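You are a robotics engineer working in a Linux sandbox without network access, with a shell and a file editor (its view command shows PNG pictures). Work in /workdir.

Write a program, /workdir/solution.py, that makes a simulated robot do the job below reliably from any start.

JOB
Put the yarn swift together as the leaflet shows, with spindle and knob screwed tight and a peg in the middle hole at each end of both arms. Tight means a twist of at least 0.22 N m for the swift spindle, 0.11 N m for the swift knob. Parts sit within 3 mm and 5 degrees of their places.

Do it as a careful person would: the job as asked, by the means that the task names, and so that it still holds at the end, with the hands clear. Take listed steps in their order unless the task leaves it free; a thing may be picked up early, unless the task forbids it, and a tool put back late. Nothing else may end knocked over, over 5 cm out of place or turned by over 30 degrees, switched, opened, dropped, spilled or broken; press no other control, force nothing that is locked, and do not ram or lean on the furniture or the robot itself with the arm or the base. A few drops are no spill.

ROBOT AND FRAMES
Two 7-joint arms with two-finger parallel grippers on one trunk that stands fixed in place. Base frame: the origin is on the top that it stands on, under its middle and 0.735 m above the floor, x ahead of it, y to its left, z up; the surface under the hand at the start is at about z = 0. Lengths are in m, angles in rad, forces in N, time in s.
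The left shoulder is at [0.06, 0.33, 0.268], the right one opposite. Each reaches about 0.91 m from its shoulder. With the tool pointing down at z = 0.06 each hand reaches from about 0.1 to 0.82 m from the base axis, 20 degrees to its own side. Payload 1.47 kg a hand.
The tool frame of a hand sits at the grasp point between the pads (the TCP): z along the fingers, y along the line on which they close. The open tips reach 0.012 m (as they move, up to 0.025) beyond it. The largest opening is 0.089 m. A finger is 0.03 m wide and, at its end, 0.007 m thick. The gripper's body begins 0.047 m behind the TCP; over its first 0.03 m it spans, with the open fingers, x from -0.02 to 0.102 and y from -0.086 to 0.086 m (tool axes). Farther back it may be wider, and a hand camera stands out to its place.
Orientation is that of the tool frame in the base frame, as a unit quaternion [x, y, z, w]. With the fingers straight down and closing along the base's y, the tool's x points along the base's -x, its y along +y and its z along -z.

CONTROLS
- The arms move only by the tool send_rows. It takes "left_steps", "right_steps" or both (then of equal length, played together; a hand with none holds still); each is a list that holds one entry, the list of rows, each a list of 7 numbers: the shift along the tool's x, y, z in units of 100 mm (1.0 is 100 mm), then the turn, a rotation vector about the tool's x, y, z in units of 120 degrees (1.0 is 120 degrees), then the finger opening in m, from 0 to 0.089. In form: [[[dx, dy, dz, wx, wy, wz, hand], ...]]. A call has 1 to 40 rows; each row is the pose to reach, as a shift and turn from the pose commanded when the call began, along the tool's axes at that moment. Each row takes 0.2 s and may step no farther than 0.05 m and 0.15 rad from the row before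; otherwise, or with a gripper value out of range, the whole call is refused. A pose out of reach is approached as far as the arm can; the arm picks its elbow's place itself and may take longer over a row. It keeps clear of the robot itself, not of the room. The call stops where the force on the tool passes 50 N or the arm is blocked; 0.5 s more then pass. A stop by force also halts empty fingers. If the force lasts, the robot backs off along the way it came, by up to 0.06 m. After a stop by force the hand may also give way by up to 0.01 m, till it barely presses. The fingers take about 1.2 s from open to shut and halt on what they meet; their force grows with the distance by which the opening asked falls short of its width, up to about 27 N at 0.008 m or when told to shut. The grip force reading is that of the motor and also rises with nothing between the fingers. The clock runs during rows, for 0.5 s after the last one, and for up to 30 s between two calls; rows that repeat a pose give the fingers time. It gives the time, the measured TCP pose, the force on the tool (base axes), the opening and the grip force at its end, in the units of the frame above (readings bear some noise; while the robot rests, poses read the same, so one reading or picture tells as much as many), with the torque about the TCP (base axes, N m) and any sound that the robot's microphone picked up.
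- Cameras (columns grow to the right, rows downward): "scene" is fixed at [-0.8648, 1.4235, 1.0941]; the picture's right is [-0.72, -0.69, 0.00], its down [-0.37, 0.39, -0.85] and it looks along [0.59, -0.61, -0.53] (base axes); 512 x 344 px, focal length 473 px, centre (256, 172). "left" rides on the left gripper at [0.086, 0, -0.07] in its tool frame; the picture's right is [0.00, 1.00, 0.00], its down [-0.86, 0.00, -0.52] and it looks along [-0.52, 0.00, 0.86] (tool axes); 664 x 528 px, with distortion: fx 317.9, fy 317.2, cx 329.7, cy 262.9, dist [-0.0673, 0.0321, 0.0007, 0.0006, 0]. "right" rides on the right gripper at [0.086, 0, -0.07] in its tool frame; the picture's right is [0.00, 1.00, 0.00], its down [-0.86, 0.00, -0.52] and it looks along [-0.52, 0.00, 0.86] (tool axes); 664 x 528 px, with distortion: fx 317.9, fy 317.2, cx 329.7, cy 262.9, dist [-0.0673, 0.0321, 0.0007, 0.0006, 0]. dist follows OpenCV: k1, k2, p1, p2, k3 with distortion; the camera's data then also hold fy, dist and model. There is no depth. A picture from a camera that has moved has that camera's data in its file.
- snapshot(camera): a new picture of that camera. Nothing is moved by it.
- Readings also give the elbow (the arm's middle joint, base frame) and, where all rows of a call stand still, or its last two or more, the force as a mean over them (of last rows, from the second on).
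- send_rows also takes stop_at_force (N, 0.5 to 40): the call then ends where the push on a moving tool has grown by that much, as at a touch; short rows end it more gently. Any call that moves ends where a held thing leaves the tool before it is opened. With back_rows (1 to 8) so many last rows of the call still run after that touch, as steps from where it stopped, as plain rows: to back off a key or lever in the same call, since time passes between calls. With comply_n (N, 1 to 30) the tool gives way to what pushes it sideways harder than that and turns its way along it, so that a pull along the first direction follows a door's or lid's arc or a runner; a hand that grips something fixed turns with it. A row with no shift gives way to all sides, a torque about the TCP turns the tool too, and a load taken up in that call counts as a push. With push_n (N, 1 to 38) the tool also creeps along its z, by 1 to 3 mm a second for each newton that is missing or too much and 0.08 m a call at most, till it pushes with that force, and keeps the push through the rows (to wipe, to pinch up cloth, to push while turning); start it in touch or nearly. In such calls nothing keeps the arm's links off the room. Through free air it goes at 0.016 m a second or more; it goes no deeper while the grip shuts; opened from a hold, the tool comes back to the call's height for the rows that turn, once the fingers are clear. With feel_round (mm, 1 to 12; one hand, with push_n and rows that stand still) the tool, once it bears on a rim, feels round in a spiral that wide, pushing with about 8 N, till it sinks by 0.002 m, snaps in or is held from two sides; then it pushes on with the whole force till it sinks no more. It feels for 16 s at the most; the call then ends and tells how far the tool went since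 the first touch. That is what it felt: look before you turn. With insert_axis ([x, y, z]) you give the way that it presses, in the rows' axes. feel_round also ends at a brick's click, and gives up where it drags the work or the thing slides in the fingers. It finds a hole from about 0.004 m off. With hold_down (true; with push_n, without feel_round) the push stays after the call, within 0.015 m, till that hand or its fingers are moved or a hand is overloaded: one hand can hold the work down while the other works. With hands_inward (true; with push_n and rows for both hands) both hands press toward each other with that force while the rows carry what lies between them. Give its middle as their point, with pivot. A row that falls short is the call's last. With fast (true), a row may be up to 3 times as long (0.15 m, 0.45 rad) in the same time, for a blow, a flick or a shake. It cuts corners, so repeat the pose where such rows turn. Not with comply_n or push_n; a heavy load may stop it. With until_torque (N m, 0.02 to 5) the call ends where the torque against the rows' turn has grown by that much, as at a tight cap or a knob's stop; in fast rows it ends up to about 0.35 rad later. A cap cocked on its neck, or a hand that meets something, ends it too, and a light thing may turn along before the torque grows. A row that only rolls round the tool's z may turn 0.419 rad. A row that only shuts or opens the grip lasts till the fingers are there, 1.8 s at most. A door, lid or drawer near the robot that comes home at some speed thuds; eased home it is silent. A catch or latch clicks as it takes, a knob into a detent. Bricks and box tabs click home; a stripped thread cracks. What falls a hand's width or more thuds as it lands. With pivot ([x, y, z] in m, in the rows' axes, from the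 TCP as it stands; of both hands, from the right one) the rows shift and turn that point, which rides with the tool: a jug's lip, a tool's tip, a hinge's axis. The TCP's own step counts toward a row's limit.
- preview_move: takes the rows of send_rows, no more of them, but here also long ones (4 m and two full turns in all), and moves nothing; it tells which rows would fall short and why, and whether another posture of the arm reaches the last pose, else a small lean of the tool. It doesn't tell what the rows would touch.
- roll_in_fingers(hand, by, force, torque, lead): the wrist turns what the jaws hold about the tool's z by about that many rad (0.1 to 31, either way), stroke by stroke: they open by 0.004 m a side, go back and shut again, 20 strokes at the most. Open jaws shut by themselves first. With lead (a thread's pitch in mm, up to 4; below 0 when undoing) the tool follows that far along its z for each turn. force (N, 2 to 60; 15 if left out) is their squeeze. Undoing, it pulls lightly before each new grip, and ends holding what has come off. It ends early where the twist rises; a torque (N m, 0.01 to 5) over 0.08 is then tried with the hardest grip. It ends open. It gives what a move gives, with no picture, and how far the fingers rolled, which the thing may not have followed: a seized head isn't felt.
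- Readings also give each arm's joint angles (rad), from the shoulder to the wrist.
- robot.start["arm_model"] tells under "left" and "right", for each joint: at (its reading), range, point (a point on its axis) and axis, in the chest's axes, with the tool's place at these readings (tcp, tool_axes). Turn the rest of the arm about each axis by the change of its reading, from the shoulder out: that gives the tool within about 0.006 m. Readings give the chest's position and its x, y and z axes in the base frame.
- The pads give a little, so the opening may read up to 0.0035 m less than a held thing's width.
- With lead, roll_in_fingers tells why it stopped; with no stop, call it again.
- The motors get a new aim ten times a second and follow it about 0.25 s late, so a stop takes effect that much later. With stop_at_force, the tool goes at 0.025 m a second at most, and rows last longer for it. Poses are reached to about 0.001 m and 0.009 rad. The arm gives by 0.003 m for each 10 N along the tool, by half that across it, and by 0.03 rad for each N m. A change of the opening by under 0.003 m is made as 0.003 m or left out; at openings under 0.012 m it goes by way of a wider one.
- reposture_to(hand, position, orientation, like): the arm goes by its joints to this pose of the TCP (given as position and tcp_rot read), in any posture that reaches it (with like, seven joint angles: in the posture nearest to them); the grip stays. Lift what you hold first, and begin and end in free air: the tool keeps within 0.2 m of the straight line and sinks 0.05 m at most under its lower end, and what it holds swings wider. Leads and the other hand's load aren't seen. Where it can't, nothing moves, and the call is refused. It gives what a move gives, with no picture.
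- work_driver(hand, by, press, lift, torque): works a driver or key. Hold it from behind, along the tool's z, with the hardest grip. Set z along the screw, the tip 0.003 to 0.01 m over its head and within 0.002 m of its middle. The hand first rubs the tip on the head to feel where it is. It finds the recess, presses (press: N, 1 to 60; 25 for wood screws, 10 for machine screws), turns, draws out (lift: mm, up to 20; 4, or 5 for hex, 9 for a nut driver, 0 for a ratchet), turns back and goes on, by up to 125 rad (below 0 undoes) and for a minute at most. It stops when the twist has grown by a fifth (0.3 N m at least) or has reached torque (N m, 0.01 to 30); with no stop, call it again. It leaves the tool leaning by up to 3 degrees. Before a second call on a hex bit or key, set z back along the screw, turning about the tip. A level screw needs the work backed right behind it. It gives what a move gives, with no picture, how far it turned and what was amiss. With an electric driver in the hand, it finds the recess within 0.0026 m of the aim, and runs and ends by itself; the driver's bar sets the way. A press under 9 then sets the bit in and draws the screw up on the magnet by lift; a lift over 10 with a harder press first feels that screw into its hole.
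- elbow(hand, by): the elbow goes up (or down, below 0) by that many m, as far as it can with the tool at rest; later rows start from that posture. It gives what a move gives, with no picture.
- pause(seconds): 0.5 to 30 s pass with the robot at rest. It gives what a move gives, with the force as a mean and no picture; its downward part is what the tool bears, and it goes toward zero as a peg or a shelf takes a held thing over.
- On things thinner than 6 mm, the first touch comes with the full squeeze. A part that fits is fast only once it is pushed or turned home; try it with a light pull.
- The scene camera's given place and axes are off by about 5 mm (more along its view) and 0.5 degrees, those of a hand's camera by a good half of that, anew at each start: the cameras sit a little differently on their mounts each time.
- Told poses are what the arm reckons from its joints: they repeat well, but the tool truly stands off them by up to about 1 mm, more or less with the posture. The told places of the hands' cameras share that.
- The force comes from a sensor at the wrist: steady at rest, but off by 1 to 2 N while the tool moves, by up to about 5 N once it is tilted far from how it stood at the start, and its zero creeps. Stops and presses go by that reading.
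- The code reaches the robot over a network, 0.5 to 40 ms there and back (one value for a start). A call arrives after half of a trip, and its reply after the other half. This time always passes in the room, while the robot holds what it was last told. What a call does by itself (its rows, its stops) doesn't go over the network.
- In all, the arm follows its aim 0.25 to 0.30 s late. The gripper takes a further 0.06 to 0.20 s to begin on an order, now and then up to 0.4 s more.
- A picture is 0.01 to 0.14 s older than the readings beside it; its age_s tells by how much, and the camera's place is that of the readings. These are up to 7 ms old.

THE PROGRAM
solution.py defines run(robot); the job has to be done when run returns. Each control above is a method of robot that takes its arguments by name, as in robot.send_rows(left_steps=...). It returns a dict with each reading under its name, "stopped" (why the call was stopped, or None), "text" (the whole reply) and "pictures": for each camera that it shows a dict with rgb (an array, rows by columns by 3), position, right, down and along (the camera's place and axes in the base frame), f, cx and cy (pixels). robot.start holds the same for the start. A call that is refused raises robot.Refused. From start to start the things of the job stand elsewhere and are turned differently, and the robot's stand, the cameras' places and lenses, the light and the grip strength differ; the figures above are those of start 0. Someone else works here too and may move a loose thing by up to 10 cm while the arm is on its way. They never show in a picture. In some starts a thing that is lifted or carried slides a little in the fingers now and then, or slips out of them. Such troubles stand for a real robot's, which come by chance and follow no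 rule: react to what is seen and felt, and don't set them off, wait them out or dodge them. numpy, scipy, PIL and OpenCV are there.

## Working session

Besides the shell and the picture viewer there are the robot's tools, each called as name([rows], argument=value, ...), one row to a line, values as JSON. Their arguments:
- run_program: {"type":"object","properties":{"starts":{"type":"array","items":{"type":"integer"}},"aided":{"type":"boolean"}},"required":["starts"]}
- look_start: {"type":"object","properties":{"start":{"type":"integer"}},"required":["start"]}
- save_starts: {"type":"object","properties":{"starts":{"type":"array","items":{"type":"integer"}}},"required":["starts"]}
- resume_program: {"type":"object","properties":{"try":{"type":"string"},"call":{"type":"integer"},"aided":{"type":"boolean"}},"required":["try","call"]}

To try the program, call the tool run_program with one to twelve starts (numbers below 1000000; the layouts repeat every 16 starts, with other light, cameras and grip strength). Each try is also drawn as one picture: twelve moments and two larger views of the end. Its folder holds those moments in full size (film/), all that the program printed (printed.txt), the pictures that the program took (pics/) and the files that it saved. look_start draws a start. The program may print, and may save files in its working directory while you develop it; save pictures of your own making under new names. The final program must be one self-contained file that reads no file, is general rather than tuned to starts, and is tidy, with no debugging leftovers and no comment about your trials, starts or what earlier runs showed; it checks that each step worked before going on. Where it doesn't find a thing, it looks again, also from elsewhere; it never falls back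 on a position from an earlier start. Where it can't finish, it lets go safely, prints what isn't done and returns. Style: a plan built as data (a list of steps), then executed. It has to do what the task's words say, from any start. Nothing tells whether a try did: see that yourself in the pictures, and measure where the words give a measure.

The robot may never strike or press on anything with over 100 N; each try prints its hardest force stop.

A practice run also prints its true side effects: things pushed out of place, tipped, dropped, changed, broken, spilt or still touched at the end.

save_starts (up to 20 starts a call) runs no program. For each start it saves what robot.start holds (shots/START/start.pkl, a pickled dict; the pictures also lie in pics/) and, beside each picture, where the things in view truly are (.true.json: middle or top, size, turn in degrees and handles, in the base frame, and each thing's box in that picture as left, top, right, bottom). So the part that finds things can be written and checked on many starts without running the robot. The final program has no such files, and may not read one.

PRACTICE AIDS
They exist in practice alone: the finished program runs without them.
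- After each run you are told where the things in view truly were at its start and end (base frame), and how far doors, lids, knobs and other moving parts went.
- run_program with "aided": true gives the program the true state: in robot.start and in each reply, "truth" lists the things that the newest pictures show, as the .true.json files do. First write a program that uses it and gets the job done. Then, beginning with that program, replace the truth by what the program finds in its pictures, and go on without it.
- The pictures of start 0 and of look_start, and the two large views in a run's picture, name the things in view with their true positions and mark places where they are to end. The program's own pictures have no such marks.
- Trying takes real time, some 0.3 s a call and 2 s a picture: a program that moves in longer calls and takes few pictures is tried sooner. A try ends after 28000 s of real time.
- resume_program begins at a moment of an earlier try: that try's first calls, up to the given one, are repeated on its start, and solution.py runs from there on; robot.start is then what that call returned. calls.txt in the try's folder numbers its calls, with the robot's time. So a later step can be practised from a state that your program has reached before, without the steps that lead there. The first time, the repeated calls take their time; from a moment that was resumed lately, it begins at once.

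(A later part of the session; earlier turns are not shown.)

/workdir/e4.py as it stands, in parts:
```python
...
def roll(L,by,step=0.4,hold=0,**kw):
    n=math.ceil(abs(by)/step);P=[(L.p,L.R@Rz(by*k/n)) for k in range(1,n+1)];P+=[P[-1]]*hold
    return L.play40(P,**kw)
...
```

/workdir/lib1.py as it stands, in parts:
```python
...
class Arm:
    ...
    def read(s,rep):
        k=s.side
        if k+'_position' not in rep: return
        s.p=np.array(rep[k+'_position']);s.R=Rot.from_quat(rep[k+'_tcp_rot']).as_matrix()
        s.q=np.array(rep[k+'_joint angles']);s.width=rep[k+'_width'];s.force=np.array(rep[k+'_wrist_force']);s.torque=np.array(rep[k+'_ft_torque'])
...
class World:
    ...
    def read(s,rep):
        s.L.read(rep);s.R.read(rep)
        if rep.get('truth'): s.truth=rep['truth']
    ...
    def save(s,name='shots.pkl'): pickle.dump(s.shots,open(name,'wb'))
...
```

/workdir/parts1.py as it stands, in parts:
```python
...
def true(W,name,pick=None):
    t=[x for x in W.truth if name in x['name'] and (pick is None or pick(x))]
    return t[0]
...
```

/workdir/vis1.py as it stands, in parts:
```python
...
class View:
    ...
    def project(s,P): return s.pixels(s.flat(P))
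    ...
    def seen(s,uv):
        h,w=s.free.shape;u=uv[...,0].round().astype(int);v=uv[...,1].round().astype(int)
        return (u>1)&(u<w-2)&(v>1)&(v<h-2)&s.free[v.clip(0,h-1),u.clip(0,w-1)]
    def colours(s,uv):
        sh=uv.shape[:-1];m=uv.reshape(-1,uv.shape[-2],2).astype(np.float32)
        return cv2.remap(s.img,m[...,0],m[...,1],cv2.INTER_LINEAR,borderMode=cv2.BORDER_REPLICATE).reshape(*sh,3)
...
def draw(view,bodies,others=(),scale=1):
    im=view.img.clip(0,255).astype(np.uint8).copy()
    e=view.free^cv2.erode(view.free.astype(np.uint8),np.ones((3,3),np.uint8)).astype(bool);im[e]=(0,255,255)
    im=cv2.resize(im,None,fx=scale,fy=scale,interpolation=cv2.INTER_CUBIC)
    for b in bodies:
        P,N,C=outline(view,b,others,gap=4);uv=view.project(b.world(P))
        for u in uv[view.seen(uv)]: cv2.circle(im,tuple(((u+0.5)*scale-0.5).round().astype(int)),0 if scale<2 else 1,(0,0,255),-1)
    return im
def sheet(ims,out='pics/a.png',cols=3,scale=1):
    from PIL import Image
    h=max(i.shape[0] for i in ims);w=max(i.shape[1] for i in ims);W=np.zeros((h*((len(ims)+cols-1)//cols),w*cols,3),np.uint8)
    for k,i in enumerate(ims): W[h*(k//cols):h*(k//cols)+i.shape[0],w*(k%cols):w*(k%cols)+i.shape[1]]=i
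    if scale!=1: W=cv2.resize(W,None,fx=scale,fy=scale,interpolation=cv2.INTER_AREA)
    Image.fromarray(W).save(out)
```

run_program(starts=[8], aided=true)

```text
start 8: the program ran to its end; ended at 222 s after 186 calls; force stops 0; side effects: none; picture: runs/013_start8/film.png
truly, at the start (base frame, m): upper swift foot middle [0.358, 0.443, 0.02], turned 113.0 degrees; bearing ring middle [0.111, 0.545, 0.004], turned -33.0 degrees; bearing ring middle [0.226, 0.554, 0.013], turned -36.0 degrees; swift arm middle [0.455, 0.345, 0.018], turned -90.0 degrees; swift arm middle [0.455, -0.145, 0.018], turned -90.0 degrees; swift peg middle [0.34, -0.16, 0.062], turned -90.0 degrees; swift peg middle [0.34, -0.208, 0.062], turned -90.0 degrees; swift peg middle [0.34, -0.256, 0.062], turned -90.0 degrees; swift peg middle [0.34, -0.304, 0.062], turned -90.0 degrees; swift spindle middle [0.268, 0.196, 0.026], turned -7.0 degrees; swift knob middle [0.245, -0.2, 0.021], turned -90.0 degrees; yarn swift leaflet middle [0.609, 0.208, 0.133], turned -91.0 degrees; lower swift foot middle [0.34, 0.1, 0.02], turned -90.0 degrees; green work board middle [0.34, 0.1, 0.014], turned -90.0 degrees
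truly, at the end (base frame, m): upper swift foot middle [0.358, 0.443, 0.02], turned 113.0 degrees; bearing ring middle [0.111, 0.545, 0.004], turned -33.0 degrees; bearing ring middle [0.226, 0.554, 0.013], turned -36.0 degrees; swift arm middle [0.455, 0.345, 0.018], turned -90.0 degrees; swift arm middle [0.455, -0.145, 0.018], turned -90.0 degrees; swift peg middle [0.34, -0.16, 0.062], turned -90.0 degrees; swift peg middle [0.34, -0.208, 0.062], turned -90.0 degrees; swift spindle middle [0.268, 0.196, 0.026], turned -7.0 degrees; swift knob middle [0.245, -0.2, 0.021], turned -90.0 degrees; green work board middle [0.34, 0.1, 0.014], turned -90.0 degrees; lower swift foot middle [0.34, 0.1, 0.02], turned -90.0 degrees
C rms [[0.52, 0.28]] sd [[0.26, 0.18]]
A rms [[0.43, 0.29], [0.32, 0.23], [0.31, 0.42], [0.43, 0.26]] sd [[0.41, 0.25], [0.31, 0.22], [0.23, 0.39], [0.43, 0.22]]
B rms [[0.36, 0.41], [0.3, 0.37], [0.36, 0.28], [0.37, 0.32]] sd [[0.3, 0.4], [0.27, 0.36], [0.33, 0.28], [0.25, 0.31]]
D rms [[0.35, 0.42], [0.37, 0.29], [0.17, 0.25], [0.2, 0.39]] sd [[0.35, 0.38], [0.37, 0.2], [0.17, 0.25], [0.2, 0.31]]
C rms [[0.34, 0.18]] sd [[0.34, 0.18]]
A rms [[0.42, 0.62], [0.4, 0.49], [0.52, 0.33], [0.38, 0.14]] sd [[0.42, 0.47], [0.4, 0.35], [0.41, 0.33], [0.35, 0.14]]
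B rms [[0.21, 0.48], [0.41, 0.26], [0.46, 0.32], [0.31, 0.28]] sd [[0.21, 0.48], [0.4, 0.23], [0.43, 0.31], [0.3, 0.28]]
D rms [[0.29, 0.39], [0.45, 0.33], [0.39, 0.29], [0.44, 0.29]] sd [[0.29, 0.38], [0.4, 0.3], [0.35, 0.2], [0.41, 0.24]]
```

```bash
cd /workdir && cat > t8.py <<'EOF'
from parts1 import *
import glob,json
rows=[]
def samples(v,truth):
    out={}
    def add(k,P):
        P=np.array(P,float);uv=v.project(P);ok=v.seen(uv)&((P-v.pos)@v.axes[:,2]>0.05)
        if ok.any(): out.setdefault(k,[]).extend(v.colours(uv[ok][None])[0])
    for x in truth:
        c=np.array(x['centre']);n=x['name'];d=np.array([np.cos(np.radians(x['yaw'])),np.sin(np.radians(x['yaw'])),0])
        if 'foot' in n: add('red',[c+d*t+[0,0,0.011] for t in (-0.1,-0.07,-0.04,0.04,0.07,0.1)])
        if 'arm' in n: add('pale',[c+d*t+[0,0,0.009] for t in (-0.08,-0.05,0.05,0.08)])
        if 'knob' in n or 'spindle' in n: add('red2',[c])
        if 'ring' in n and x['tilt']==0: add('white',[c+[0.009*np.cos(a),0.009*np.sin(a),0.004] for a in range(6)])
        if 'board' in n:
            add('green',[[c[0]+a,c[1]+b,0.009] for a in (-0.06,0.06) for b in np.linspace(-0.4,0.4,9)])
            add('table',[[c[0]-0.18,c[1]+b,0] for b in np.linspace(-0.45,0.45,12)])
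    return {k:np.median(s,0) for k,s in out.items()}
def show(tag,o):
    if 'green' not in o: return
    g=o['green'];f=lambda c:'%5.2f %5.2f %4.1f'%(np.log(c[0]/c[1])-np.log(g[0]/g[1]),np.log(c[2]/c[1])-np.log(g[2]/g[1]),c[1]/g[1])
    print('%-9s'%tag,'G %3d %3d %3d %5.2f %5.2f'%(*g,np.log(g[0]/g[1]),np.log(g[2]/g[1])),' | '.join(k[0]+' '+(f(o[k]) if k in o else ' '*16) for k in ('red','red2','pale','table','white')))
for s in range(16):
    d=pickle.load(open(f'shots/{s}/start.pkl','rb'))
    for side in ('left','right'):
        v=View(d['pictures'][side],np.zeros(6),np.array(d[side+'_position']),Rot.from_quat(d[side+'_tcp_rot']).as_matrix(),0.089)
        show(f'{s}{side[0]}',samples(v,json.load(open(f'shots/{s}/pics/000_{side}.true.json'))['things']))
for run in ['010_start0','010_start3','010_start9']:
    S=pickle.load(open(f'runs/{run}/shots.pkl','rb'))
    for s in S[:3]+S[12:14]: show(run[4:],samples(View(s['pic'],np.zeros(6),s['p'],s['R'],s['w']),s['truth']))
S=pickle.load(open('runs/011_start8/shots.pkl','rb'));S2=pickle.load(open('runs/010_start12/shots.pkl','rb'))
sheet([draw(View(s['pic'],np.array(m),s['p'],s['R'],s['w']),[],scale=2)[500:,250:1100] for s,m in ((S[1],[0.0002,-0.0016,-0.01,0.0029,-0.0001,-0.0034]),(S[3],[0.0002,-0.0016,-0.01,0.0029,-0.0001,-0.0034]),(S2[12],[-0.001,0,-0.0016,-0.006,-0.005,-0.002]),(S2[30],[-0.002,-0.001,-0.0037,-0.005,-0.002,0]))],cols=2,scale=0.85)
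EOF
python3 t8.py
```

```text
0l        G  64  85  69 -0.29 -0.21 r  0.80 -0.19  1.2 | r  0.79 -0.16  1.1 | p  0.40 -0.15  2.5 | t  0.39 -0.09  2.4 | w  0.29  0.20  3.0
0r        G  58  73  57 -0.22 -0.24 r                  | r                  | p  0.40 -0.17  2.2 | t                  | w                 
1l        G  58  76  62 -0.27 -0.21 r  0.81 -0.12  1.0 | r                  | p  0.41 -0.14  2.2 | t                  | w                 
1r        G  70  85  69 -0.20 -0.21 r                  | r  0.75 -0.17  1.3 | p  0.35 -0.14  2.0 | t  0.35 -0.06  2.3 | w                 
2l        G  57  72  56 -0.22 -0.25 r  0.77 -0.11  1.1 | r                  | p  0.42 -0.16  2.3 | t                  | w                 
3l        G  36  46  36 -0.25 -0.23 r                  | r                  | p  0.48 -0.19  2.1 | t                  | w                 
3r        G  33  47  37 -0.34 -0.23 r  0.81 -0.04  1.0 | r  0.89 -0.07  1.0 | p  0.50 -0.13  2.2 | t                  | w                 
4l        G  62  81  67 -0.26 -0.19 r  0.75 -0.12  1.0 | r                  | p  0.40 -0.16  2.1 | t                  | w                 
4r        G  53  76  62 -0.35 -0.21 r                  | r                  | p  0.47 -0.13  2.3 | t                  | w                 
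5l        G  56  73  58 -0.27 -0.24 r  0.83 -0.09  1.1 | r                  | p  0.44 -0.17  2.3 | t                  | w                 
5r        G  57  73  58 -0.25 -0.23 r  0.83 -0.13  0.9 | r  0.91 -0.18  0.8 | p  0.42 -0.12  2.2 | t                  | w                 
6l        G  60  79  68 -0.27 -0.15 r  0.81 -0.16  1.0 | r                  | p  0.41 -0.19  2.3 | t                  | w                 
6r        G  63  84  71 -0.27 -0.17 r  0.80 -0.08  0.9 | r  0.81 -0.10  1.0 | p  0.43 -0.15  2.2 | t                  | w                 
7l        G  55  65  49 -0.17 -0.28 r  0.85 -0.20  1.0 | r                  | p  0.42 -0.23  2.1 | t                  | w                 
7r        G  65  79  60 -0.20 -0.27 r  0.84 -0.14  0.8 | r                  | p  0.40 -0.15  2.0 | t                  | w                 
8l        G  42  55  42 -0.26 -0.26 r  0.74 -0.12  1.2 | r                  | p  0.45 -0.20  2.2 | t                  | w                 
8r        G  53  71  57 -0.28 -0.22 r  0.80 -0.08  1.0 | r  0.56  0.08  1.5 | p  0.42 -0.15  2.5 | t                  | w                 
9l        G  70  87  67 -0.22 -0.26 r  0.83 -0.15  1.0 | r  0.85 -0.24  1.0 | p  0.40 -0.10  2.2 | t                  | w                 
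9r        G  49  66  53 -0.29 -0.23 r                  | r                  | p  0.45 -0.14  2.2 | t                  | w                 
10l       G  44  61  47 -0.31 -0.25 r  0.84 -0.10  0.9 | r  0.32  0.23  2.0 | p  0.43 -0.11  2.3 | t                  | w                 
10r       G  49  67  55 -0.31 -0.20 r  0.83 -0.11  1.0 | r  0.83 -0.14  1.1 | p  0.42 -0.15  2.1 | t                  | w                 
11l       G  59  84  71 -0.34 -0.16 r  0.79 -0.13  1.1 | r  0.83 -0.14  0.9 | p  0.41 -0.11  2.2 | t                  | w                 
11r       G  57  73  58 -0.25 -0.23 r                  | r                  | p  0.45 -0.17  2.2 | t                  | w                 
12l       G  66  82  65 -0.21 -0.22 r  0.74 -0.07  1.1 | r                  | p  0.39 -0.15  2.1 | t                  | w                 
12r       G  79  92  71 -0.16 -0.25 r  0.77 -0.08  0.9 | r                  | p  0.35 -0.12  2.1 | t                  | w                 
13l       G  67  88  75 -0.28 -0.17 r                  | r                  | p  0.40 -0.13  2.2 | t                  | w                 
13r       G  81 106  91 -0.27 -0.15 r  0.78 -0.08  0.8 | r                  | p  0.37 -0.15  2.0 | t                  | w                 
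14l       G  50  65  54 -0.27 -0.19 r  0.80 -0.13  1.1 | r  0.53 -0.01  1.2 | p  0.40 -0.20  2.5 | t                  | w                 
14r       G  67  87  73 -0.26 -0.18 r  0.79 -0.11  0.9 | r  0.78 -0.12  1.2 | p  0.42 -0.21  1.9 | t                  | w                 
15l       G  55  70  57 -0.24 -0.21 r  0.81 -0.15  1.1 | r                  | p  0.41 -0.17  2.2 | t                  | w                 
15r       G  49  63  51 -0.25 -0.20 r  0.82 -0.10  0.9 | r  0.78 -0.13  1.4 | p  0.41 -0.16  2.3 | t                  | w                 
start0    G  57  74  58 -0.26 -0.24 r  0.76 -0.11  1.3 | r  0.76 -0.07  0.9 | p  0.36 -0.11  2.4 | t  0.32  0.03  2.4 | w  0.26  0.15  3.2
start0    G  60  81  65 -0.30 -0.23 r  0.79 -0.08  1.2 | r  0.58  0.06  1.1 | p  0.41 -0.13  2.3 | t  0.39 -0.03  1.9 | w  0.31  0.15  3.1
start0    G  60  76  61 -0.24 -0.21 r  0.72 -0.05  0.9 | r  0.67 -0.09  1.2 | p                  | t  0.32 -0.01  2.2 | w  0.24  0.21  3.3
start0    G  56  69  55 -0.21 -0.23 r                  | r                  | p                  | t  0.30  0.00  2.8 | w  0.20  0.18  3.7
start3    G  37  48  38 -0.26 -0.24 r  0.83 -0.06  1.1 | r  0.40  0.21  1.6 | p  0.44 -0.11  2.4 | t  0.45 -0.09  2.2 | w  0.31  0.16  2.9
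start3    G  27  34  27 -0.22 -0.22 r  0.77 -0.11  1.6 | r                  | p                  | t  0.40 -0.10  3.1 | w  0.28  0.15  3.8
start3    G  57  44  34  0.26 -0.26 r  0.27 -0.11  1.2 | r                  | p                  | t -0.08 -0.05  2.4 | w -0.21  0.18  3.1
start9    G  71  85  67 -0.18 -0.24 r  0.79 -0.13  1.0 | r  0.75 -0.18  1.1 | p  0.39 -0.14  2.2 | t  0.39 -0.11  2.1 | w  0.27  0.09  2.6
start9    G  73  89  68 -0.20 -0.27 r  0.36  0.18  2.4 | r                  | p  0.39 -0.16  2.2 | t                  | w                 
```

View /workdir/pics/a.png

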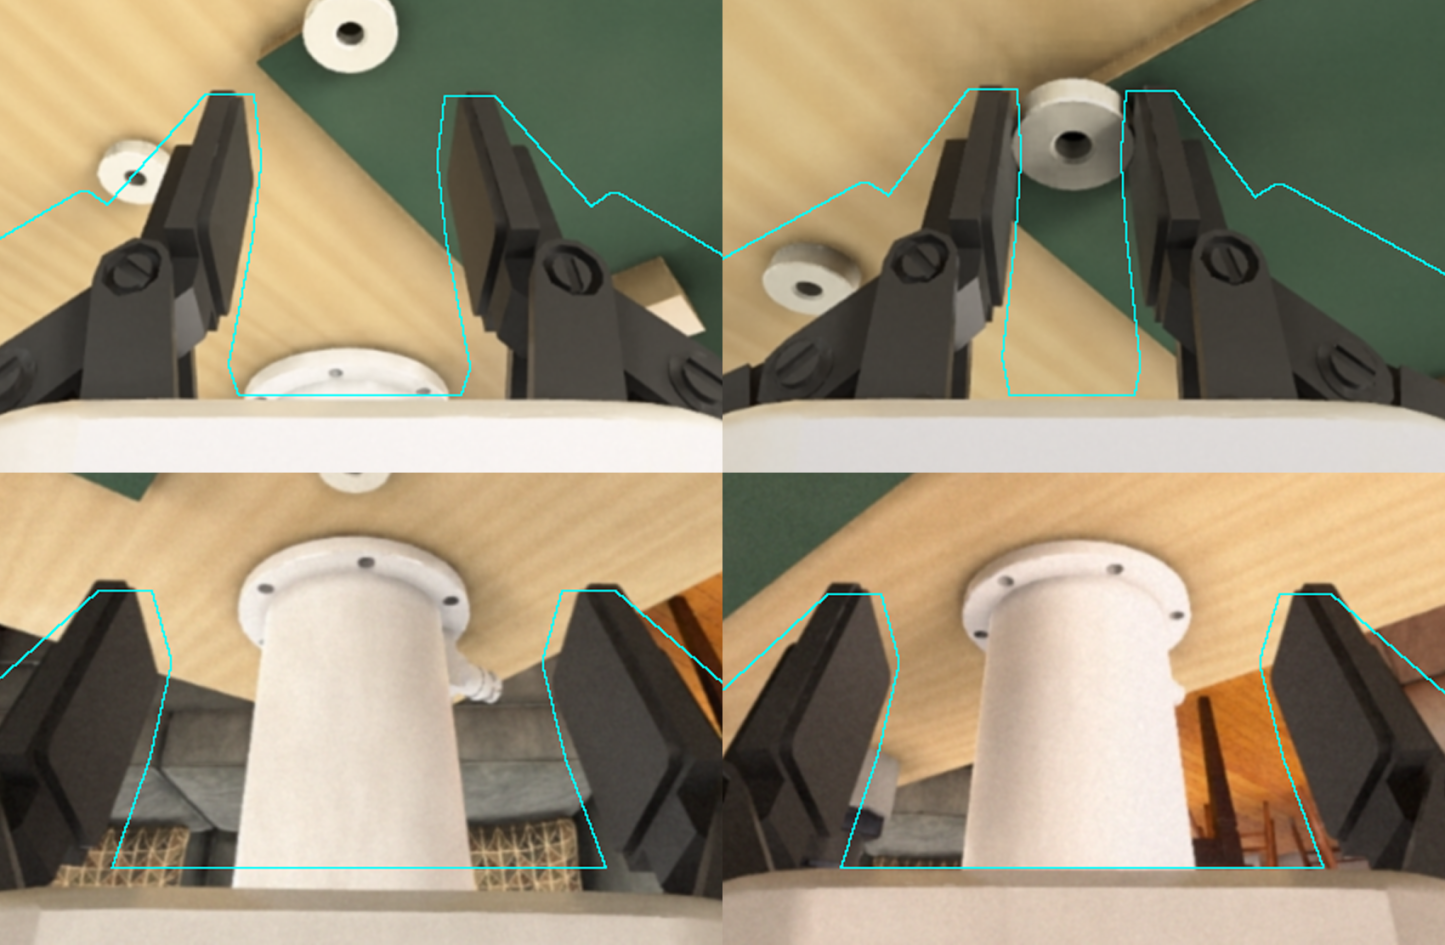

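```bash
mkdir -p /workdir/src && cd /workdir && cat > src/a_geom.py <<'EOF'
"""Put the yarn swift together.

The hand cameras find the parts and measure them by fitting their known outlines to the pictures.
Grasps and paths are checked against a height map of what was seen, and every fit is made by feel.
PLAN, at the end of the file, lists the steps; run() carries them out.  Units: m, rad, N, N m.
"""
import itertools
import math
from dataclasses import dataclass, replace

import cv2
import numpy as np
from scipy.spatial.transform import Rotation

PI = math.pi
inv = np.linalg.inv
norm = np.linalg.norm


class Setback(Exception):
    """Something did not go as meant; the message tells what was seen or felt."""


# ---------------------------------------------------------------- poses (4 x 4 matrices)

def pose(place=(0, 0, 0), turn=(0, 0, 0)):
    result = np.eye(4)
    result[:3, :3] = cv2.Rodrigues(np.array(turn, float))[0]
    result[:3, 3] = place
    return result


def shift(x=0.0, y=0.0, z=0.0):
    return pose((x, y, z))


def about(x=0.0, y=0.0, z=0.0):
    return pose(turn=(x, y, z))


def apply(frame, points):
    """Points given in a frame, or in each of a stack of frames, as seen from outside."""
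    return np.asarray(points) @ np.swapaxes(frame[..., :3, :3], -1, -2) + frame[..., None, :3, 3]


def placed(frame, place):
    return shift(*(place - frame[:3, 3])) @ frame


def turn_of(frame):
    return Rotation.from_matrix(frame[:3, :3]).as_rotvec()


def apart(a, b):
    """Distance and angle between two poses."""
    return norm(a[:3, 3] - b[:3, 3]), norm(turn_of(inv(a) @ b))


def wrap(angle, period=2 * PI):
    return (angle + period / 2) % period - period / 2


def heading(vector):
    return math.atan2(vector[1], vector[0])


def lean(axis):
    """The shortest turn that takes the vertical to this axis."""
    pivot = np.array([-axis[1], axis[0], 0.0])
    size = norm(pivot)
    return pivot / size * math.atan2(size, axis[2]) if size > 1e-9 else np.array([PI * (axis[2] < 0), 0, 0])


def tilt(frame):
    return norm(lean(frame[:3, 2]))


def levelled(frame, share=1.0):
    """The frame with that share of its tilt taken out."""
    return placed(pose(turn=-share * lean(frame[:3, 2])) @ frame, frame[:3, 3])


DOWN = about(y=PI)


def tool(yaw, pitch=0.0):
    """The tool pointing down; a negative pitch leans the wrist toward the camera's side."""
    return about(z=yaw) @ about(y=pitch) @ DOWN


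def line(start, end, step=0.045, turn_step=0.135):
    """Poses along the straight way from one pose to another."""
    way, turn = end[:3, 3] - start[:3, 3], turn_of(inv(start) @ end)
    count = max(1, math.ceil(norm(way) / step), math.ceil(norm(turn) / turn_step))
    return [shift(*way * k / count) @ start @ about(*turn * k / count) for k in range(1, count + 1)]


# ---------------------------------------------------------------- the parts

# A paint is two colour directions; going into a thing, the colour grows along one of them.
PAINTS = {
    'red': ((1.0, -1.2, 0.0), (1.0, -1.2, 0.0)),
    'pale': ((0.4, 0.9, -0.6), (0.4, 0.9, -0.6)),
    'white': ((0.0, 0.1, 0.9), (-0.8, 0.0, 0.8)),
    'steel': ((0.0, 0.2, 0.6), (-0.8, 0.0, 0.6)),
    'green': ((-0.9, 0.4, 0.0), (-0.9, 0.4, 0.0)),
    'bore': ((-0.4, -0.4, -0.2), (-0.4, -0.4, -0.2)),
}


def box(xs, ys, zs):
    return np.array(list(itertools.product(xs, ys, zs)), float)


def circle(radius, z, x=0.0, count=36):
    angles = np.arange(count) * 2 * PI / count
    return np.column_stack([x + radius * np.cos(angles), radius * np.sin(angles), np.full(count, z)])


def lathe(*profile):
    return np.vstack([circle(radius, z) for radius, z in profile])


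@dataclass(frozen=True, eq=False)
class Shape:
    """A part, upright as in the finished swift, with its origin in the middle of the face it sits on."""
    solids: tuple           # convex pieces: (corners, paint)
    bores: tuple = ()       # holes seen from above: (x, z, radius), the middle one first
    width: float = 0.0      # between the fingers
    height: float = 0.0     # of the piece that is gripped
    length: float = 0.0     # of a bar, along x; 0 for a round part
    notch_up: bool = False

    @property
    def corners(self):
        return np.vstack([corners for corners, _ in self.solids])


def bar(length, width, height, paint, notch_up, bore, peg_holes=()):
    sides, gap = (-width / 2, width / 2), width / 2 + 0.0004
    solids = [box((end * gap, end * length / 2), sides, (0, height)) for end in (-1, 1)]
    solids.append(box((-length / 2, length / 2), sides, (0, height / 2) if notch_up else (height / 2, height)))
    bores = [(0.0, height / 2 if notch_up else height, bore)]
    bores += [(end * x, height, 0.005) for end in (-1, 1) for x in peg_holes]
    return Shape(tuple((solid, paint) for solid in solids), tuple(bores), width, height, length, notch_up)


PEG_HOLES = (0.11, 0.145, 0.18)
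LOWER_FOOT = bar(0.24, 0.032, 0.022, 'red', True, 0.0035)
UPPER_FOOT = bar(0.24, 0.032, 0.022, 'red', False, 0.0043)
LOWER_ARM = bar(0.4, 0.028, 0.018, 'pale', True, 0.0043, PEG_HOLES)
UPPER_ARM = bar(0.4, 0.028, 0.018, 'pale', False, 0.0043, PEG_HOLES)
RING = Shape(((lathe((0.0144, 0), (0.015, 0.0006), (0.015, 0.0074), (0.0144, 0.008)), 'white'),),
             ((0.0, 0.007, 0.0043),), 0.03, 0.008)
KNOB = Shape(((lathe((0.0147, 0), (0.016, 0.0013), (0.016, 0.0227), (0.0147, 0.024)), 'red'),), (), 0.032, 0.024)
SPINDLE = Shape(((lathe((0.0157, 0), (0.017, 0.0013), (0.017, 0.0247), (0.0157, 0.026)), 'red'),
                 (lathe((0.003, -0.016), (0.004, -0.015), (0.004, 0)), 'steel'),
                 (lathe((0.004, 0.026), (0.004, 0.068), (0.003, 0.069)), 'steel')), (), 0.034, 0.026)
PEG = Shape(((lathe((0.008, 0), (0.008, 0.078)), 'red'),
             (lathe((0.008, 0.076), (0.01, 0.079), (0.01, 0.082), (0.008, 0.085)), 'red'),
             (lathe((0.009, 0), (0.009, 0.003)), 'red'),
             (lathe((0.0038, -0.016), (0.0047, -0.015), (0.0047, 0)), 'red')), (), 0.016, 0.085)
BOARD_TOP, RACK_TOP = 0.009, 0.027
BOARD = Shape(((box((-0.46, 0.46), (-0.15, 0.15), (0, BOARD_TOP)), 'green'),), (), 0.3, BOARD_TOP, 0.92)
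BLOCK = Shape(((box((-0.015, 0.015), (-0.015, 0.015), (0, 0.019)), 'pale'),), ((0.0, 0.019, 0.0045),),
              0.03, 0.019, 0.03)


@dataclass(eq=False)
class Part:
    name: str
    shape: Shape
    pose: np.ndarray = None     # None while it is not known
    mounted: bool = False

    @property
    def middle(self):
        return apply(self.pose, [(0, 0, self.shape.height / 2)])[0]

    def at(self, frame):
        return replace(self, pose=frame)
EOF
cat > src/b_see.py <<'EOF'
# ---------------------------------------------------------------- pictures

SHOULDERS = {'left': np.array([0.06, 0.33, 0.268]), 'right': np.array([0.06, -0.33, 0.268])}
COLUMNS = [(*shoulder[:2], 0.064) for shoulder in SHOULDERS.values()] + [(0.03, 0.0, 0.05)]   # x, y, radius


def finger_reach(opening):
    """How far the finger tips stand beyond the TCP."""
    return float(np.interp(opening, (0.03, 0.04, 0.05, 0.07, 0.089), (0.025, 0.024, 0.0229, 0.0186, 0.0121)))


def finger_boxes(opening):
    """The fingers and their links in the tool's frame, as (xs, ys, zs)."""
    inner, tip = opening / 2, finger_reach(opening)
    pieces = ((0.015, 0.007, 0.0, 0.02), (0.015, 0.013, 0.018, 0.04), (0.018, 0.024, 0.036, 0.06),
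              (0.018, 0.045, 0.055, 0.085))
    return [((-wide, wide), (side * inner, side * (inner + thick)), (tip - end, tip - start))
            for side in (-1, 1) for wide, thick, start, end in pieces]


class View:
    """A picture of a hand camera.  mount is that camera's correction: a shift and a turn in its own axes."""

    def __init__(self, picture, mount, tcp, opening):
        self.image = cv2.GaussianBlur(picture['rgb'].astype(np.float32), (0, 0), 0.7)
        axes = np.column_stack([picture['right'], picture['down'], picture['along']])
        self.told = pose(picture['position'], Rotation.from_matrix(axes).as_rotvec())
        self.focal = np.array([picture['f'], picture.get('fy', picture['f'])])
        self.centre = np.array([picture['cx'], picture['cy']])
        self.distortion = picture.get('dist', (0, 0, 0, 0, 0))
        self.mount, self.tcp, self.opening = mount, tcp, opening
        self.refresh()

    def refresh(self):
        """Take up the present correction, and mask what the gripper hides."""
        self.camera = self.told @ pose(self.mount[:3], self.mount[3:])
        self.free = np.ones(self.image.shape[:2], np.uint8)
        for piece in finger_boxes(self.opening):
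            self.paint(self.free, apply(self.tcp, box(*piece)), 0)
        self.free[-50:] = 0
        self.free = cv2.erode(self.free, np.ones((5, 5), np.uint8), borderValue=0)

    def paint(self, image, corners, value):
        if self.depth(corners).min() > 0.005:
            cv2.fillConvexPoly(image, cv2.convexHull(self.project(corners).round().astype(np.int32)), value)

    def depth(self, points):
        return (points - self.camera[:3, 3]) @ self.camera[:3, 2]

    def rays(self, points):
        local = (points - self.camera[:3, 3]) @ self.camera[:3, :3]
        return local[..., :2] / np.maximum(local[..., 2:], 0.005)

    def project(self, points):
        k1, k2, p1, p2, k3 = self.distortion
        x, y = np.moveaxis(self.rays(points), -1, 0)
        r = np.minimum(x * x + y * y, 2.5)
        gain = 1 + r * (k1 + r * (k2 + r * k3))
        bent = [x * gain + 2 * p1 * x * y + p2 * (r + 2 * x * x), y * gain + 2 * p2 * x * y + p1 * (r + 2 * y * y)]
        return np.stack(bent, -1) * self.focal + self.centre

    def sample(self, image, pixels):
        """Values of an image at a 2-d array of pixel places; 0 outside it."""
        return cv2.remap(image, pixels.clip(-9, 9999).astype(np.float32), None, cv2.INTER_LINEAR)

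    def shows(self, pixels):
        return self.sample(self.free, pixels) > 0


# ---------------------------------------------------------------- fitting outlines

FLAT = (0.01, 0.01, 0.0003, 0.002, 0.002, 0.1)      # how far a pose may be off: x, y, z and turns about them
LEANING = (0.01, 0.01, 0.004, 0.3, 0.3, 0.1)
MOUNT_SLACK = (0.003, 0.003, 0.005, 0.006, 0.006, 0.006)


class Silhouette:
    """The outline of a convex solid in a view."""

    def __init__(self, view, corners, paint):
        rays = view.rays(corners)
        order = cv2.convexHull((rays * 1000).astype(np.float32), returnPoints=False).ravel()
        sides = np.roll(rays[order], -1, 0) - rays[order]
        self.corners, self.paint, self.top = corners[order], paint, corners[:, 2].max()
        self.depths = np.maximum(view.depth(self.corners), 0.005)
        self.lengths = norm(sides, axis=1) + 1e-12
        self.normals = np.column_stack([sides[:, 1], -sides[:, 0]]) / self.lengths[:, None]
        self.offsets = (rays[order] * self.normals).sum(1)

    def points(self, spacing):
        """Points of the solid, evenly spread along the outline, and its outward normals there."""
        ends = np.concatenate([[0], np.cumsum(np.minimum(self.lengths, 3))])
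        along = np.arange(spacing / 2, ends[-1], spacing)
        side = np.searchsorted(ends, along) - 1
        following = (side + 1) % len(self.corners)
        share = (along - ends[side]) / np.diff(ends)[side]
        near, far = (1 - share) / self.depths[side], share / self.depths[following]
        share = (far / (near + far))[:, None]
        return self.corners[side] * (1 - share) + self.corners[following] * share, self.normals[side]

    def covers(self, rays):
        return (rays @ self.normals.T - self.offsets).max(1) < 0


def silhouettes(view, part):
    return [Silhouette(view, apply(part.pose, corners), paint) for corners, paint in part.shape.solids]


def outline(view, part, own, foreign):
    """Where a part should show edges: points, outward normals, paints and labels (0: a solid, k: the kth bore)."""
    pixel = 1 / view.focal[0]
    pieces = [(*solid.points(4 * pixel), solid.paint, 0, [s for s in own if s is not solid] + foreign)
              for solid in own]
    for label, (x, z, radius) in enumerate(part.shape.bores, 1):
        rim = Silhouette(view, apply(part.pose, circle(radius, z, x)), 'bore')
        pieces.append((*rim.points(rim.lengths.sum() / 16), 'bore', label, foreign))
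    found = []
    for points, normals, paint, label, covers in pieces:
        if len(points):
            keep = view.shows(view.project(points)[None])[0] & (view.depth(points) > 0.02)
            outside = view.rays(points) + 1.5 * pixel * normals
            for cover in covers:
                keep &= ~(cover.covers(outside) & ((cover.paint == paint) | (cover.top > points[:, 2] + 0.001)))
            count = keep.sum()
            found.append((points[keep], normals[keep], np.tile(PAINTS[paint], (count, 1, 1)), np.full(count, label)))
    return [np.concatenate(column) for column in zip(*found)]


def find_edges(view, pixels, normals, paints, bores, reach):
    """Offset and strength of the likeliest edge along each normal, within reach pixels."""
    steps = np.arange(-reach - 2, reach + 2.01, 0.5)
    lines = pixels[:, None] + steps[None, :, None] * normals[:, None]
    across = (normals[:, ::-1] * (-1, 1))[:, None]
    colour = sum(view.sample(view.image, lines + k * across) for k in (-1.2, 0, 1.2)) / 3
    slope = np.einsum('nsc,npc->nsp', colour[:, :-2] - colour[:, 2:], paints).max(2)
    free = view.shows(lines)
    peak = free[:, :-2] & free[:, 2:] & (slope >= np.roll(slope, 1, 1)) & (slope > np.roll(slope, -1, 1))
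    peak[:, [0, -1]] = False
    index, steps = np.arange(1, len(steps) - 1), steps[1:-1]
    inner, outer = (colour[:, (index + k).clip(0, len(index) + 1)] + 4 for k in (-3, 3))
    light_in, light_out = inner.sum(2, keepdims=True), outer.sum(2, keepdims=True)
    change = norm(inner / light_in - outer / light_out, axis=2) + 0.08 * np.abs(np.log(light_in / light_out))[..., 0]
    score = np.where(bores[:, None], slope, change * np.sqrt((slope / 12).clip(0, 1)))
    best = (score * peak * np.exp(-0.6 * (steps / reach) ** 2)).argmax(1).clip(1, len(steps) - 2)
    rows = np.arange(len(best))
    before, at, after = (slope[rows, best + k] for k in (-1, 0, 1))
    offset = steps[best] + (0.25 * (before - after) / np.minimum(before - 2 * at + after, -1e-6)).clip(-0.3, 0.3)
    return offset, at * peak[rows, best]


@dataclass
class Fit:
    parts: list         # at their fitted poses
    marks: np.ndarray   # per outline point: view, part, label, 1 where the picture has an edge there

    def share(self, view=None, part=None, label=None):
        """The share of the chosen outline points that lie on an edge."""
        marks = self.marks
        for column, wanted in enumerate((view, part, label)):
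            if wanted is not None:
                marks = marks[marks[:, column] == wanted]
        return marks[:, 3].sum() / (len(marks) + 3)

    @property
    def pose(self):
        return self.parts[0].pose


def fit(parts, views, slack, frame=None, swing=0.0, reach=8, others=(), mount=None):
    """Move the parts as one body, about the frame's origin and axes, till their outlines lie on the views' edges.

    Bars may also swing singly about the frame's z.  Others only hide things.  A given mount is fitted as well.
    """
    frame = parts[0].pose if frame is None else frame
    local = [inv(frame) @ part.pose for part in parts]
    slack = np.concatenate([slack, [max(swing * bool(part.shape.length), 1e-7) for part in parts],
                            MOUNT_SLACK if mount is not None else []])
    state = np.concatenate([np.zeros(6 + len(parts)), mount if mount is not None else []])
    hiding = [[solid for other in others for solid in silhouettes(view, other)] for view in views]

    def moved():
        body = frame @ pose(state[:3], state[3:6])
        return body, [part.at(body @ about(z=state[6 + k]) @ local[k]) for k, part in enumerate(parts)]

    marks = np.zeros((0, 4), int)
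    for span in [r for r in (20, 14, 11, 8, 6, 4) if r <= reach] + [3, 2, 2]:
        body, now = moved()
        rows, edges, labels = [], [], []
        for v, view in enumerate(views):
            solids = [silhouettes(view, part) for part in now]
            for k, part in enumerate(now):
                foreign = hiding[v] + [solid for j, group in enumerate(solids) if j != k for solid in group]
                points, normals, paints, label = outline(view, part, solids[k], foreign)
                if len(points) < 3:
                    continue
                pixels = view.project(points)
                pull = ((view.project(points + 1e-5 * np.eye(3)[:, None]) - pixels) * normals).sum(2).T / 1e-5
                twist = np.cross(points - body[:3, 3], pull) @ body[:3, :3]
                row = [pull @ frame[:3, :3], twist, twist[:, 2:] * (np.arange(len(parts)) == k)]
                if mount is not None:
                    axes = view.camera[:3, :3]
                    row += [-pull @ axes, -np.cross(points - view.camera[:3, 3], pull) @ axes]
                rows.append(np.hstack(row))
                edges.append(find_edges(view, pixels, normals, paints, label > 0, span))
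                labels += [(v, k, each) for each in label]
        if not rows:
            break
        rows, (offset, strength) = np.vstack(rows), np.hstack(edges)
        step = np.zeros(len(state))
        for round_ in range(6):
            scale = max(0.6, span / (1 + round_) / 1.5)
            weight = ((strength - 2) / 8).clip(0, 1) / (1 + ((offset - rows @ step) / scale) ** 2) ** 2 / (2 * scale) ** 2
            step = np.linalg.solve(rows.T @ (rows * weight[:, None]) + np.diag(slack ** -2.0),
                                   rows.T @ (weight * offset) - state / slack ** 2)
        state += step
        marks = np.column_stack([labels, (np.abs(offset - rows @ step) < 1.3) & (strength > 4)])
        if mount is not None:
            mount[:] = state[-6:]
            for view in views:
                view.refresh()
    return Fit(moved()[1], marks)
EOF
cat > dev.py <<'EOF'
import sys,pickle,glob,time
import numpy as np
def load(*names):
    g={}
    src=''.join(open(f).read()+'\n\n' for f in sorted(glob.glob('/workdir/src/*.py')) if not names or f.split('/')[-1][0] in names)
    open('/workdir/_all.py','w').write(src)
load()
from _all import *
np.set_printoptions(precision=4,suppress=True,linewidth=170)
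def ypr(T): return Rotation.from_matrix(T[:3,:3]).as_euler('ZYX',degrees=True)
def view_of(s,mount):
    if 'tcp' in s: T=s['tcp']
    else: T=np.eye(4);T[:3,:3]=s['R'];T[:3,3]=s['p']
    return View(s['pic'],mount,T,s['w'])
def draw(view,parts,scale=1,others=(),gamma=1.0):
    im=(255*(view.image.clip(0,255)/255)**gamma).astype(np.uint8)
    e=(view.free^cv2.erode(view.free,np.ones((3,3),np.uint8))).astype(bool);im[e]=(0,255,255)
    im=cv2.resize(im,None,fx=scale,fy=scale,interpolation=cv2.INTER_CUBIC)
    S=[silhouettes(view,p) for p in parts]
    for k,p in enumerate(parts):
        o=outline(view,p,S[k],[s for j,g in enumerate(S) if j!=k for s in g]+[s for q in others for s in silhouettes(view,q)])
        if o:
            for u in view.project(o[0]): cv2.circle(im,tuple(((u+0.5)*scale-0.5).round().astype(int)),0 if scale<2 else 1,(0,0,255) if p.shape is not BOARD else (255,0,255),-1)
    return im
def crop(view,parts,at,r=60,k=4,**kw):
    u,v=view.project(np.array(at)).round().astype(int);im=draw(view,parts,k,**kw);u=min(max(u,r),664-r);v=min(max(v,r),528-r)
    return im[(v-r)*k:(v+r)*k,(u-r)*k:(u+r)*k]
def sheet(ims,out='/workdir/pics/a.png',cols=3,scale=1):
    from PIL import Image
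    h=max(i.shape[0] for i in ims);w=max(i.shape[1] for i in ims);W=np.zeros((h*((len(ims)+cols-1)//cols),w*cols,3),np.uint8)
    for k,i in enumerate(ims): W[h*(k//cols):h*(k//cols)+i.shape[0],w*(k%cols):w*(k%cols)+i.shape[1]]=i
    if scale!=1: W=cv2.resize(W,None,fx=scale,fy=scale,interpolation=cv2.INTER_AREA)
    Image.fromarray(W).save(out)
EOF
cat > t9.py <<'EOF'
from dev import *
ims=[]
for run in ['010_start0','010_start3','010_start9','010_start12','009_start15']:
    S=pickle.load(open(f'runs/{run}/shots.pkl','rb'))
    for s in S:
        for x in s['truth'] or []:
            if 'lower' in x['name']: c=x['centre']
    for side in ('left','right'):
        m=np.zeros(6);t0=time.time()
        V=[view_of(s,m) for s in S if s['side']==side and s['tag']=='cal']
        f=fit([Part('lf',LOWER_FOOT,pose([c[0],c[1],0.009],(0,0,-PI/2)))],V,FLAT,reach=14,mount=m)
        print(run,side,np.round(m*1000,1),'good %.2f'%f.share(),np.round((f.pose[:3,3]-[c[0],c[1],0.009])*1000,1),np.round(ypr(f.pose),2),'%.1fs'%(time.time()-t0))
        for s in S:
            if s['side']!=side or s['tag'] in('cal','survey'): continue
            v=view_of(s,m);T=[x for x in s['truth'] if x['name']==s['tag']]
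            if not T: continue
            x=min(T,key=lambda x:norm(np.array(x['centre'])[:2]-s['p'][:2]));p=np.array(x['centre']);n=x['name']
            if 'spindle' in n:
                sh=SPINDLE;F=[fit([Part(n,sh,shift(*p)@about(z=a)@about(y=PI/2)@shift(z=-0.0265))],[v],(0.0003,0.01,0.01,0.2,0.005,0.001),reach=8) for a in np.arange(24)*PI/12];f=max(F,key=lambda f:f.share());mid=0.0265
            else:
                sh=RING if 'ring' in n else KNOB if 'knob' in n else PEG if 'peg' in n else UPPER_FOOT if 'foot' in n else UPPER_ARM if x['tilt']>90 else LOWER_ARM
                mid=sh.height/2 if sh is not PEG else 0.0345
                T0=shift(*p)@about(z=np.radians(x['yaw']) if sh.length else 0)@shift(z=-mid)
                f=fit([Part(n,sh,T0)],[v],LEANING if sh in(RING,KNOB) else FLAT,frame=T0@shift(z=mid),reach=8)
            print('     %-16s good %.2f bore %.2f'%(n,f.share(),f.share(label=1)),np.round((apply(f.pose,[(0,0,mid)])[0]-p)*1000,1),'tilt %.1f true %d'%(np.degrees(tilt(f.pose)),x['tilt']))
            if not sh.length and run in('010_start12','010_start3'): ims.append(crop(v,f.parts,p,60,3))
sheet(ims,cols=4)
EOF
python3 t9.py
```

```text
010_start0 left [  1.5  -4.1  -5.1 -11.5  -0.9  -1.6] good 0.77 [-0.1  0.2  0. ] [-90.07   0.04   0.06] 0.4s
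     upper swift foot good 0.89 bore 0.26 [ 0.7 -0.6  0.2] tilt 0.0 true 1
     bearing ring     good 0.96 bore 0.84 [ 0.7  0.9 -0.9] tilt 1.0 true 0
     bearing ring     good 0.93 bore 0.84 [ 0.2  1.2 -0.3] tilt 0.2 true 0
     swift arm        good 0.96 bore 0.84 [0.8 0.1 0.2] tilt 0.1 true 0
     swift spindle    good 0.52 bore 0.00 [-0.3  1.   0. ] tilt 90.0 true 90
010_start0 right [ 1.5 -0.5  1.6 -1.7  1.2 -0.8] good 0.75 [-0.1  0.4  0. ] [-90.11  -0.03   0.07] 0.3s
     swift arm        good 0.97 bore 0.79 [-0.2  1.5  0.1] tilt 0.0 true 180
     swift peg        good 0.71 bore 0.00 [0.5 0.9 0. ] tilt 0.0 true 0
     swift peg        good 0.87 bore 0.00 [0.6 0.3 0. ] tilt 0.0 true 0
     swift knob       good 0.89 bore 0.00 [0.9 0.9 1.1] tilt 2.3 true 0
010_start3 left [ 0.5 -1.5 -3.9  3.3 -0.5 -1.4] good 0.69 [-0.4 -0.4  0. ] [-89.89   0.     0.07] 0.3s
     upper swift foot good 0.81 bore 0.32 [-0.1 -1.5  0.3] tilt 0.0 true 1
     bearing ring     good 0.95 bore 0.84 [ 0.3 -0.3  0.5] tilt 0.3 true 0
     bearing ring     good 0.37 bore 0.47 [ 0.2  0.1 -0.4] tilt 5.7 true 31
     swift arm        good 0.99 bore 0.84 [-0.4 -0.4  0.2] tilt 0.1 true 0
     swift spindle    good 0.55 bore 0.00 [0.1 0.  0. ] tilt 90.0 true 90
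010_start3 right [ 0.4 -3.4  1.1  1.6  2.   1.4] good 0.72 [-0.  -0.1  0. ] [-90.01  -0.06   0.01] 0.3s
     swift arm        good 0.99 bore 0.84 [-0.1 -0.1  0.3] tilt 0.0 true 180
     swift peg        good 0.59 bore 0.00 [ 0.3 -0.1 -0. ] tilt 0.0 true 0
     swift peg        good 0.56 bore 0.00 [ 0.1 -0.2 -0. ] tilt 0.0 true 0
     swift knob       good 0.88 bore 0.00 [ 0.8 -0.5 -0.1] tilt 3.5 true 0
010_start9 left [-0.9  2.3  1.8 -6.9  2.5  1.2] good 0.86 [ 0.4 -0.2 -0. ] [-89.83  -0.06  -0.07] 0.3s
     upper swift foot good 0.85 bore 0.16 [ 1.3 -0.8 -0.5] tilt 0.0 true 1
     bearing ring     good 0.52 bore 0.47 [-0.1  0.5 -0.3] tilt 4.7 true 39
     swift arm        good 0.81 bore 0.84 [0.1 0.6 0.5] tilt 0.1 true 0
     swift spindle    good 0.57 bore 0.00 [ 0.8  0.1 -0. ] tilt 90.0 true 90
     bearing ring     good 0.93 bore 0.84 [-0.1 -0.3 -0.7] tilt 0.4 true 0
010_start9 right [ 0.3 -0.3 -2.2 -2.4 -3.  -1.7] good 0.72 [ 0.1  0.1 -0. ] [-89.91  -0.02   0.05] 0.3s
     swift arm        good 0.99 bore 0.84 [0.2 0.9 0.3] tilt 0.1 true 180
     swift peg        good 0.69 bore 0.00 [ 1.5  0.8 -0. ] tilt 0.0 true 0
     swift peg        good 0.85 bore 0.00 [ 1.8 -0.2 -0. ] tilt 0.0 true 0
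     swift knob       good 0.90 bore 0.00 [ 1.3  1.1 -0.6] tilt 4.7 true 0
010_start12 left [-1.  -0.1 -1.7 -6.4 -5.  -2.2] good 0.79 [-1.   0.1 -0. ] [-90.25   0.09  -0.06] 0.3s
     upper swift foot good 0.96 bore 0.21 [ 0.8 -1.7  0.2] tilt 0.1 true 1
     bearing ring     good 0.96 bore 0.84 [-0.1 -0.6  0.6] tilt 17.6 true 18
     bearing ring     good 0.96 bore 0.84 [-0.1 -0.5  0.4] tilt 17.3 true 18
     swift arm        good 0.93 bore 0.84 [-1.1  0.4  0.1] tilt 0.1 true 0
     swift spindle    good 0.56 bore 0.00 [-0.1  0.3  0. ] tilt 90.0 true 90
010_start12 right [-2.  -0.8 -4.  -5.  -1.7 -0.4] good 0.88 [ 0.4 -0.1 -0. ] [-90.01  -0.04   0.05] 0.3s
     swift arm        good 0.99 bore 0.84 [ 0.4 -0.1  0.3] tilt 0.1 true 180
     swift peg        good 0.77 bore 0.00 [ 0.9 -0.7 -0. ] tilt 0.0 true 0
     swift peg        good 0.70 bore 0.00 [ 0.5 -1.2  0. ] tilt 0.0 true 0
     swift knob       good 0.52 bore 0.00 [ 0.2 -0.7 -0.8] tilt 12.1 true 27
009_start15 left [ 1.6 -2.3  2.6 -5.7  1.3 -1.2] good 0.79 [ 0.1 -0.2  0. ] [-89.91  -0.04   0.03] 0.3s
     upper swift foot good 0.98 bore 0.84 [ 0.2 -0.2 -0.4] tilt 0.0 true 0
     bearing ring     good 0.88 bore 0.84 [ 0.1 -0.3 -0.5] tilt 0.6 true 0
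     bearing ring     good 0.96 bore 0.84 [0.9 0.  0.7] tilt 0.3 true 0
     swift arm        good 0.99 bore 0.84 [-0.1  0.7  0.3] tilt 0.1 true 0
     swift spindle    good 0.57 bore 0.00 [ 0.9 -0.9  0. ] tilt 90.0 true 90
009_start15 right [-3.  -5.4  0.8 -8.  -6.4 -0.9] good 0.80 [-1.  -0.1  0. ] [-90.34  -0.04  -0.  ] 0.3s
     swift arm        good 0.98 bore 0.84 [-0.7  1.2  0.4] tilt 0.0 true 180
     swift peg        good 0.57 bore 0.00 [0.7 0.4 0. ] tilt 0.0 true 0
     swift peg        good 0.81 bore 0.00 [ 1.  -0.1 -0. ] tilt 0.0 true 0
     swift knob       good 0.64 bore 0.00 [0.9 0.7 0.2] tilt 4.8 true 0
```

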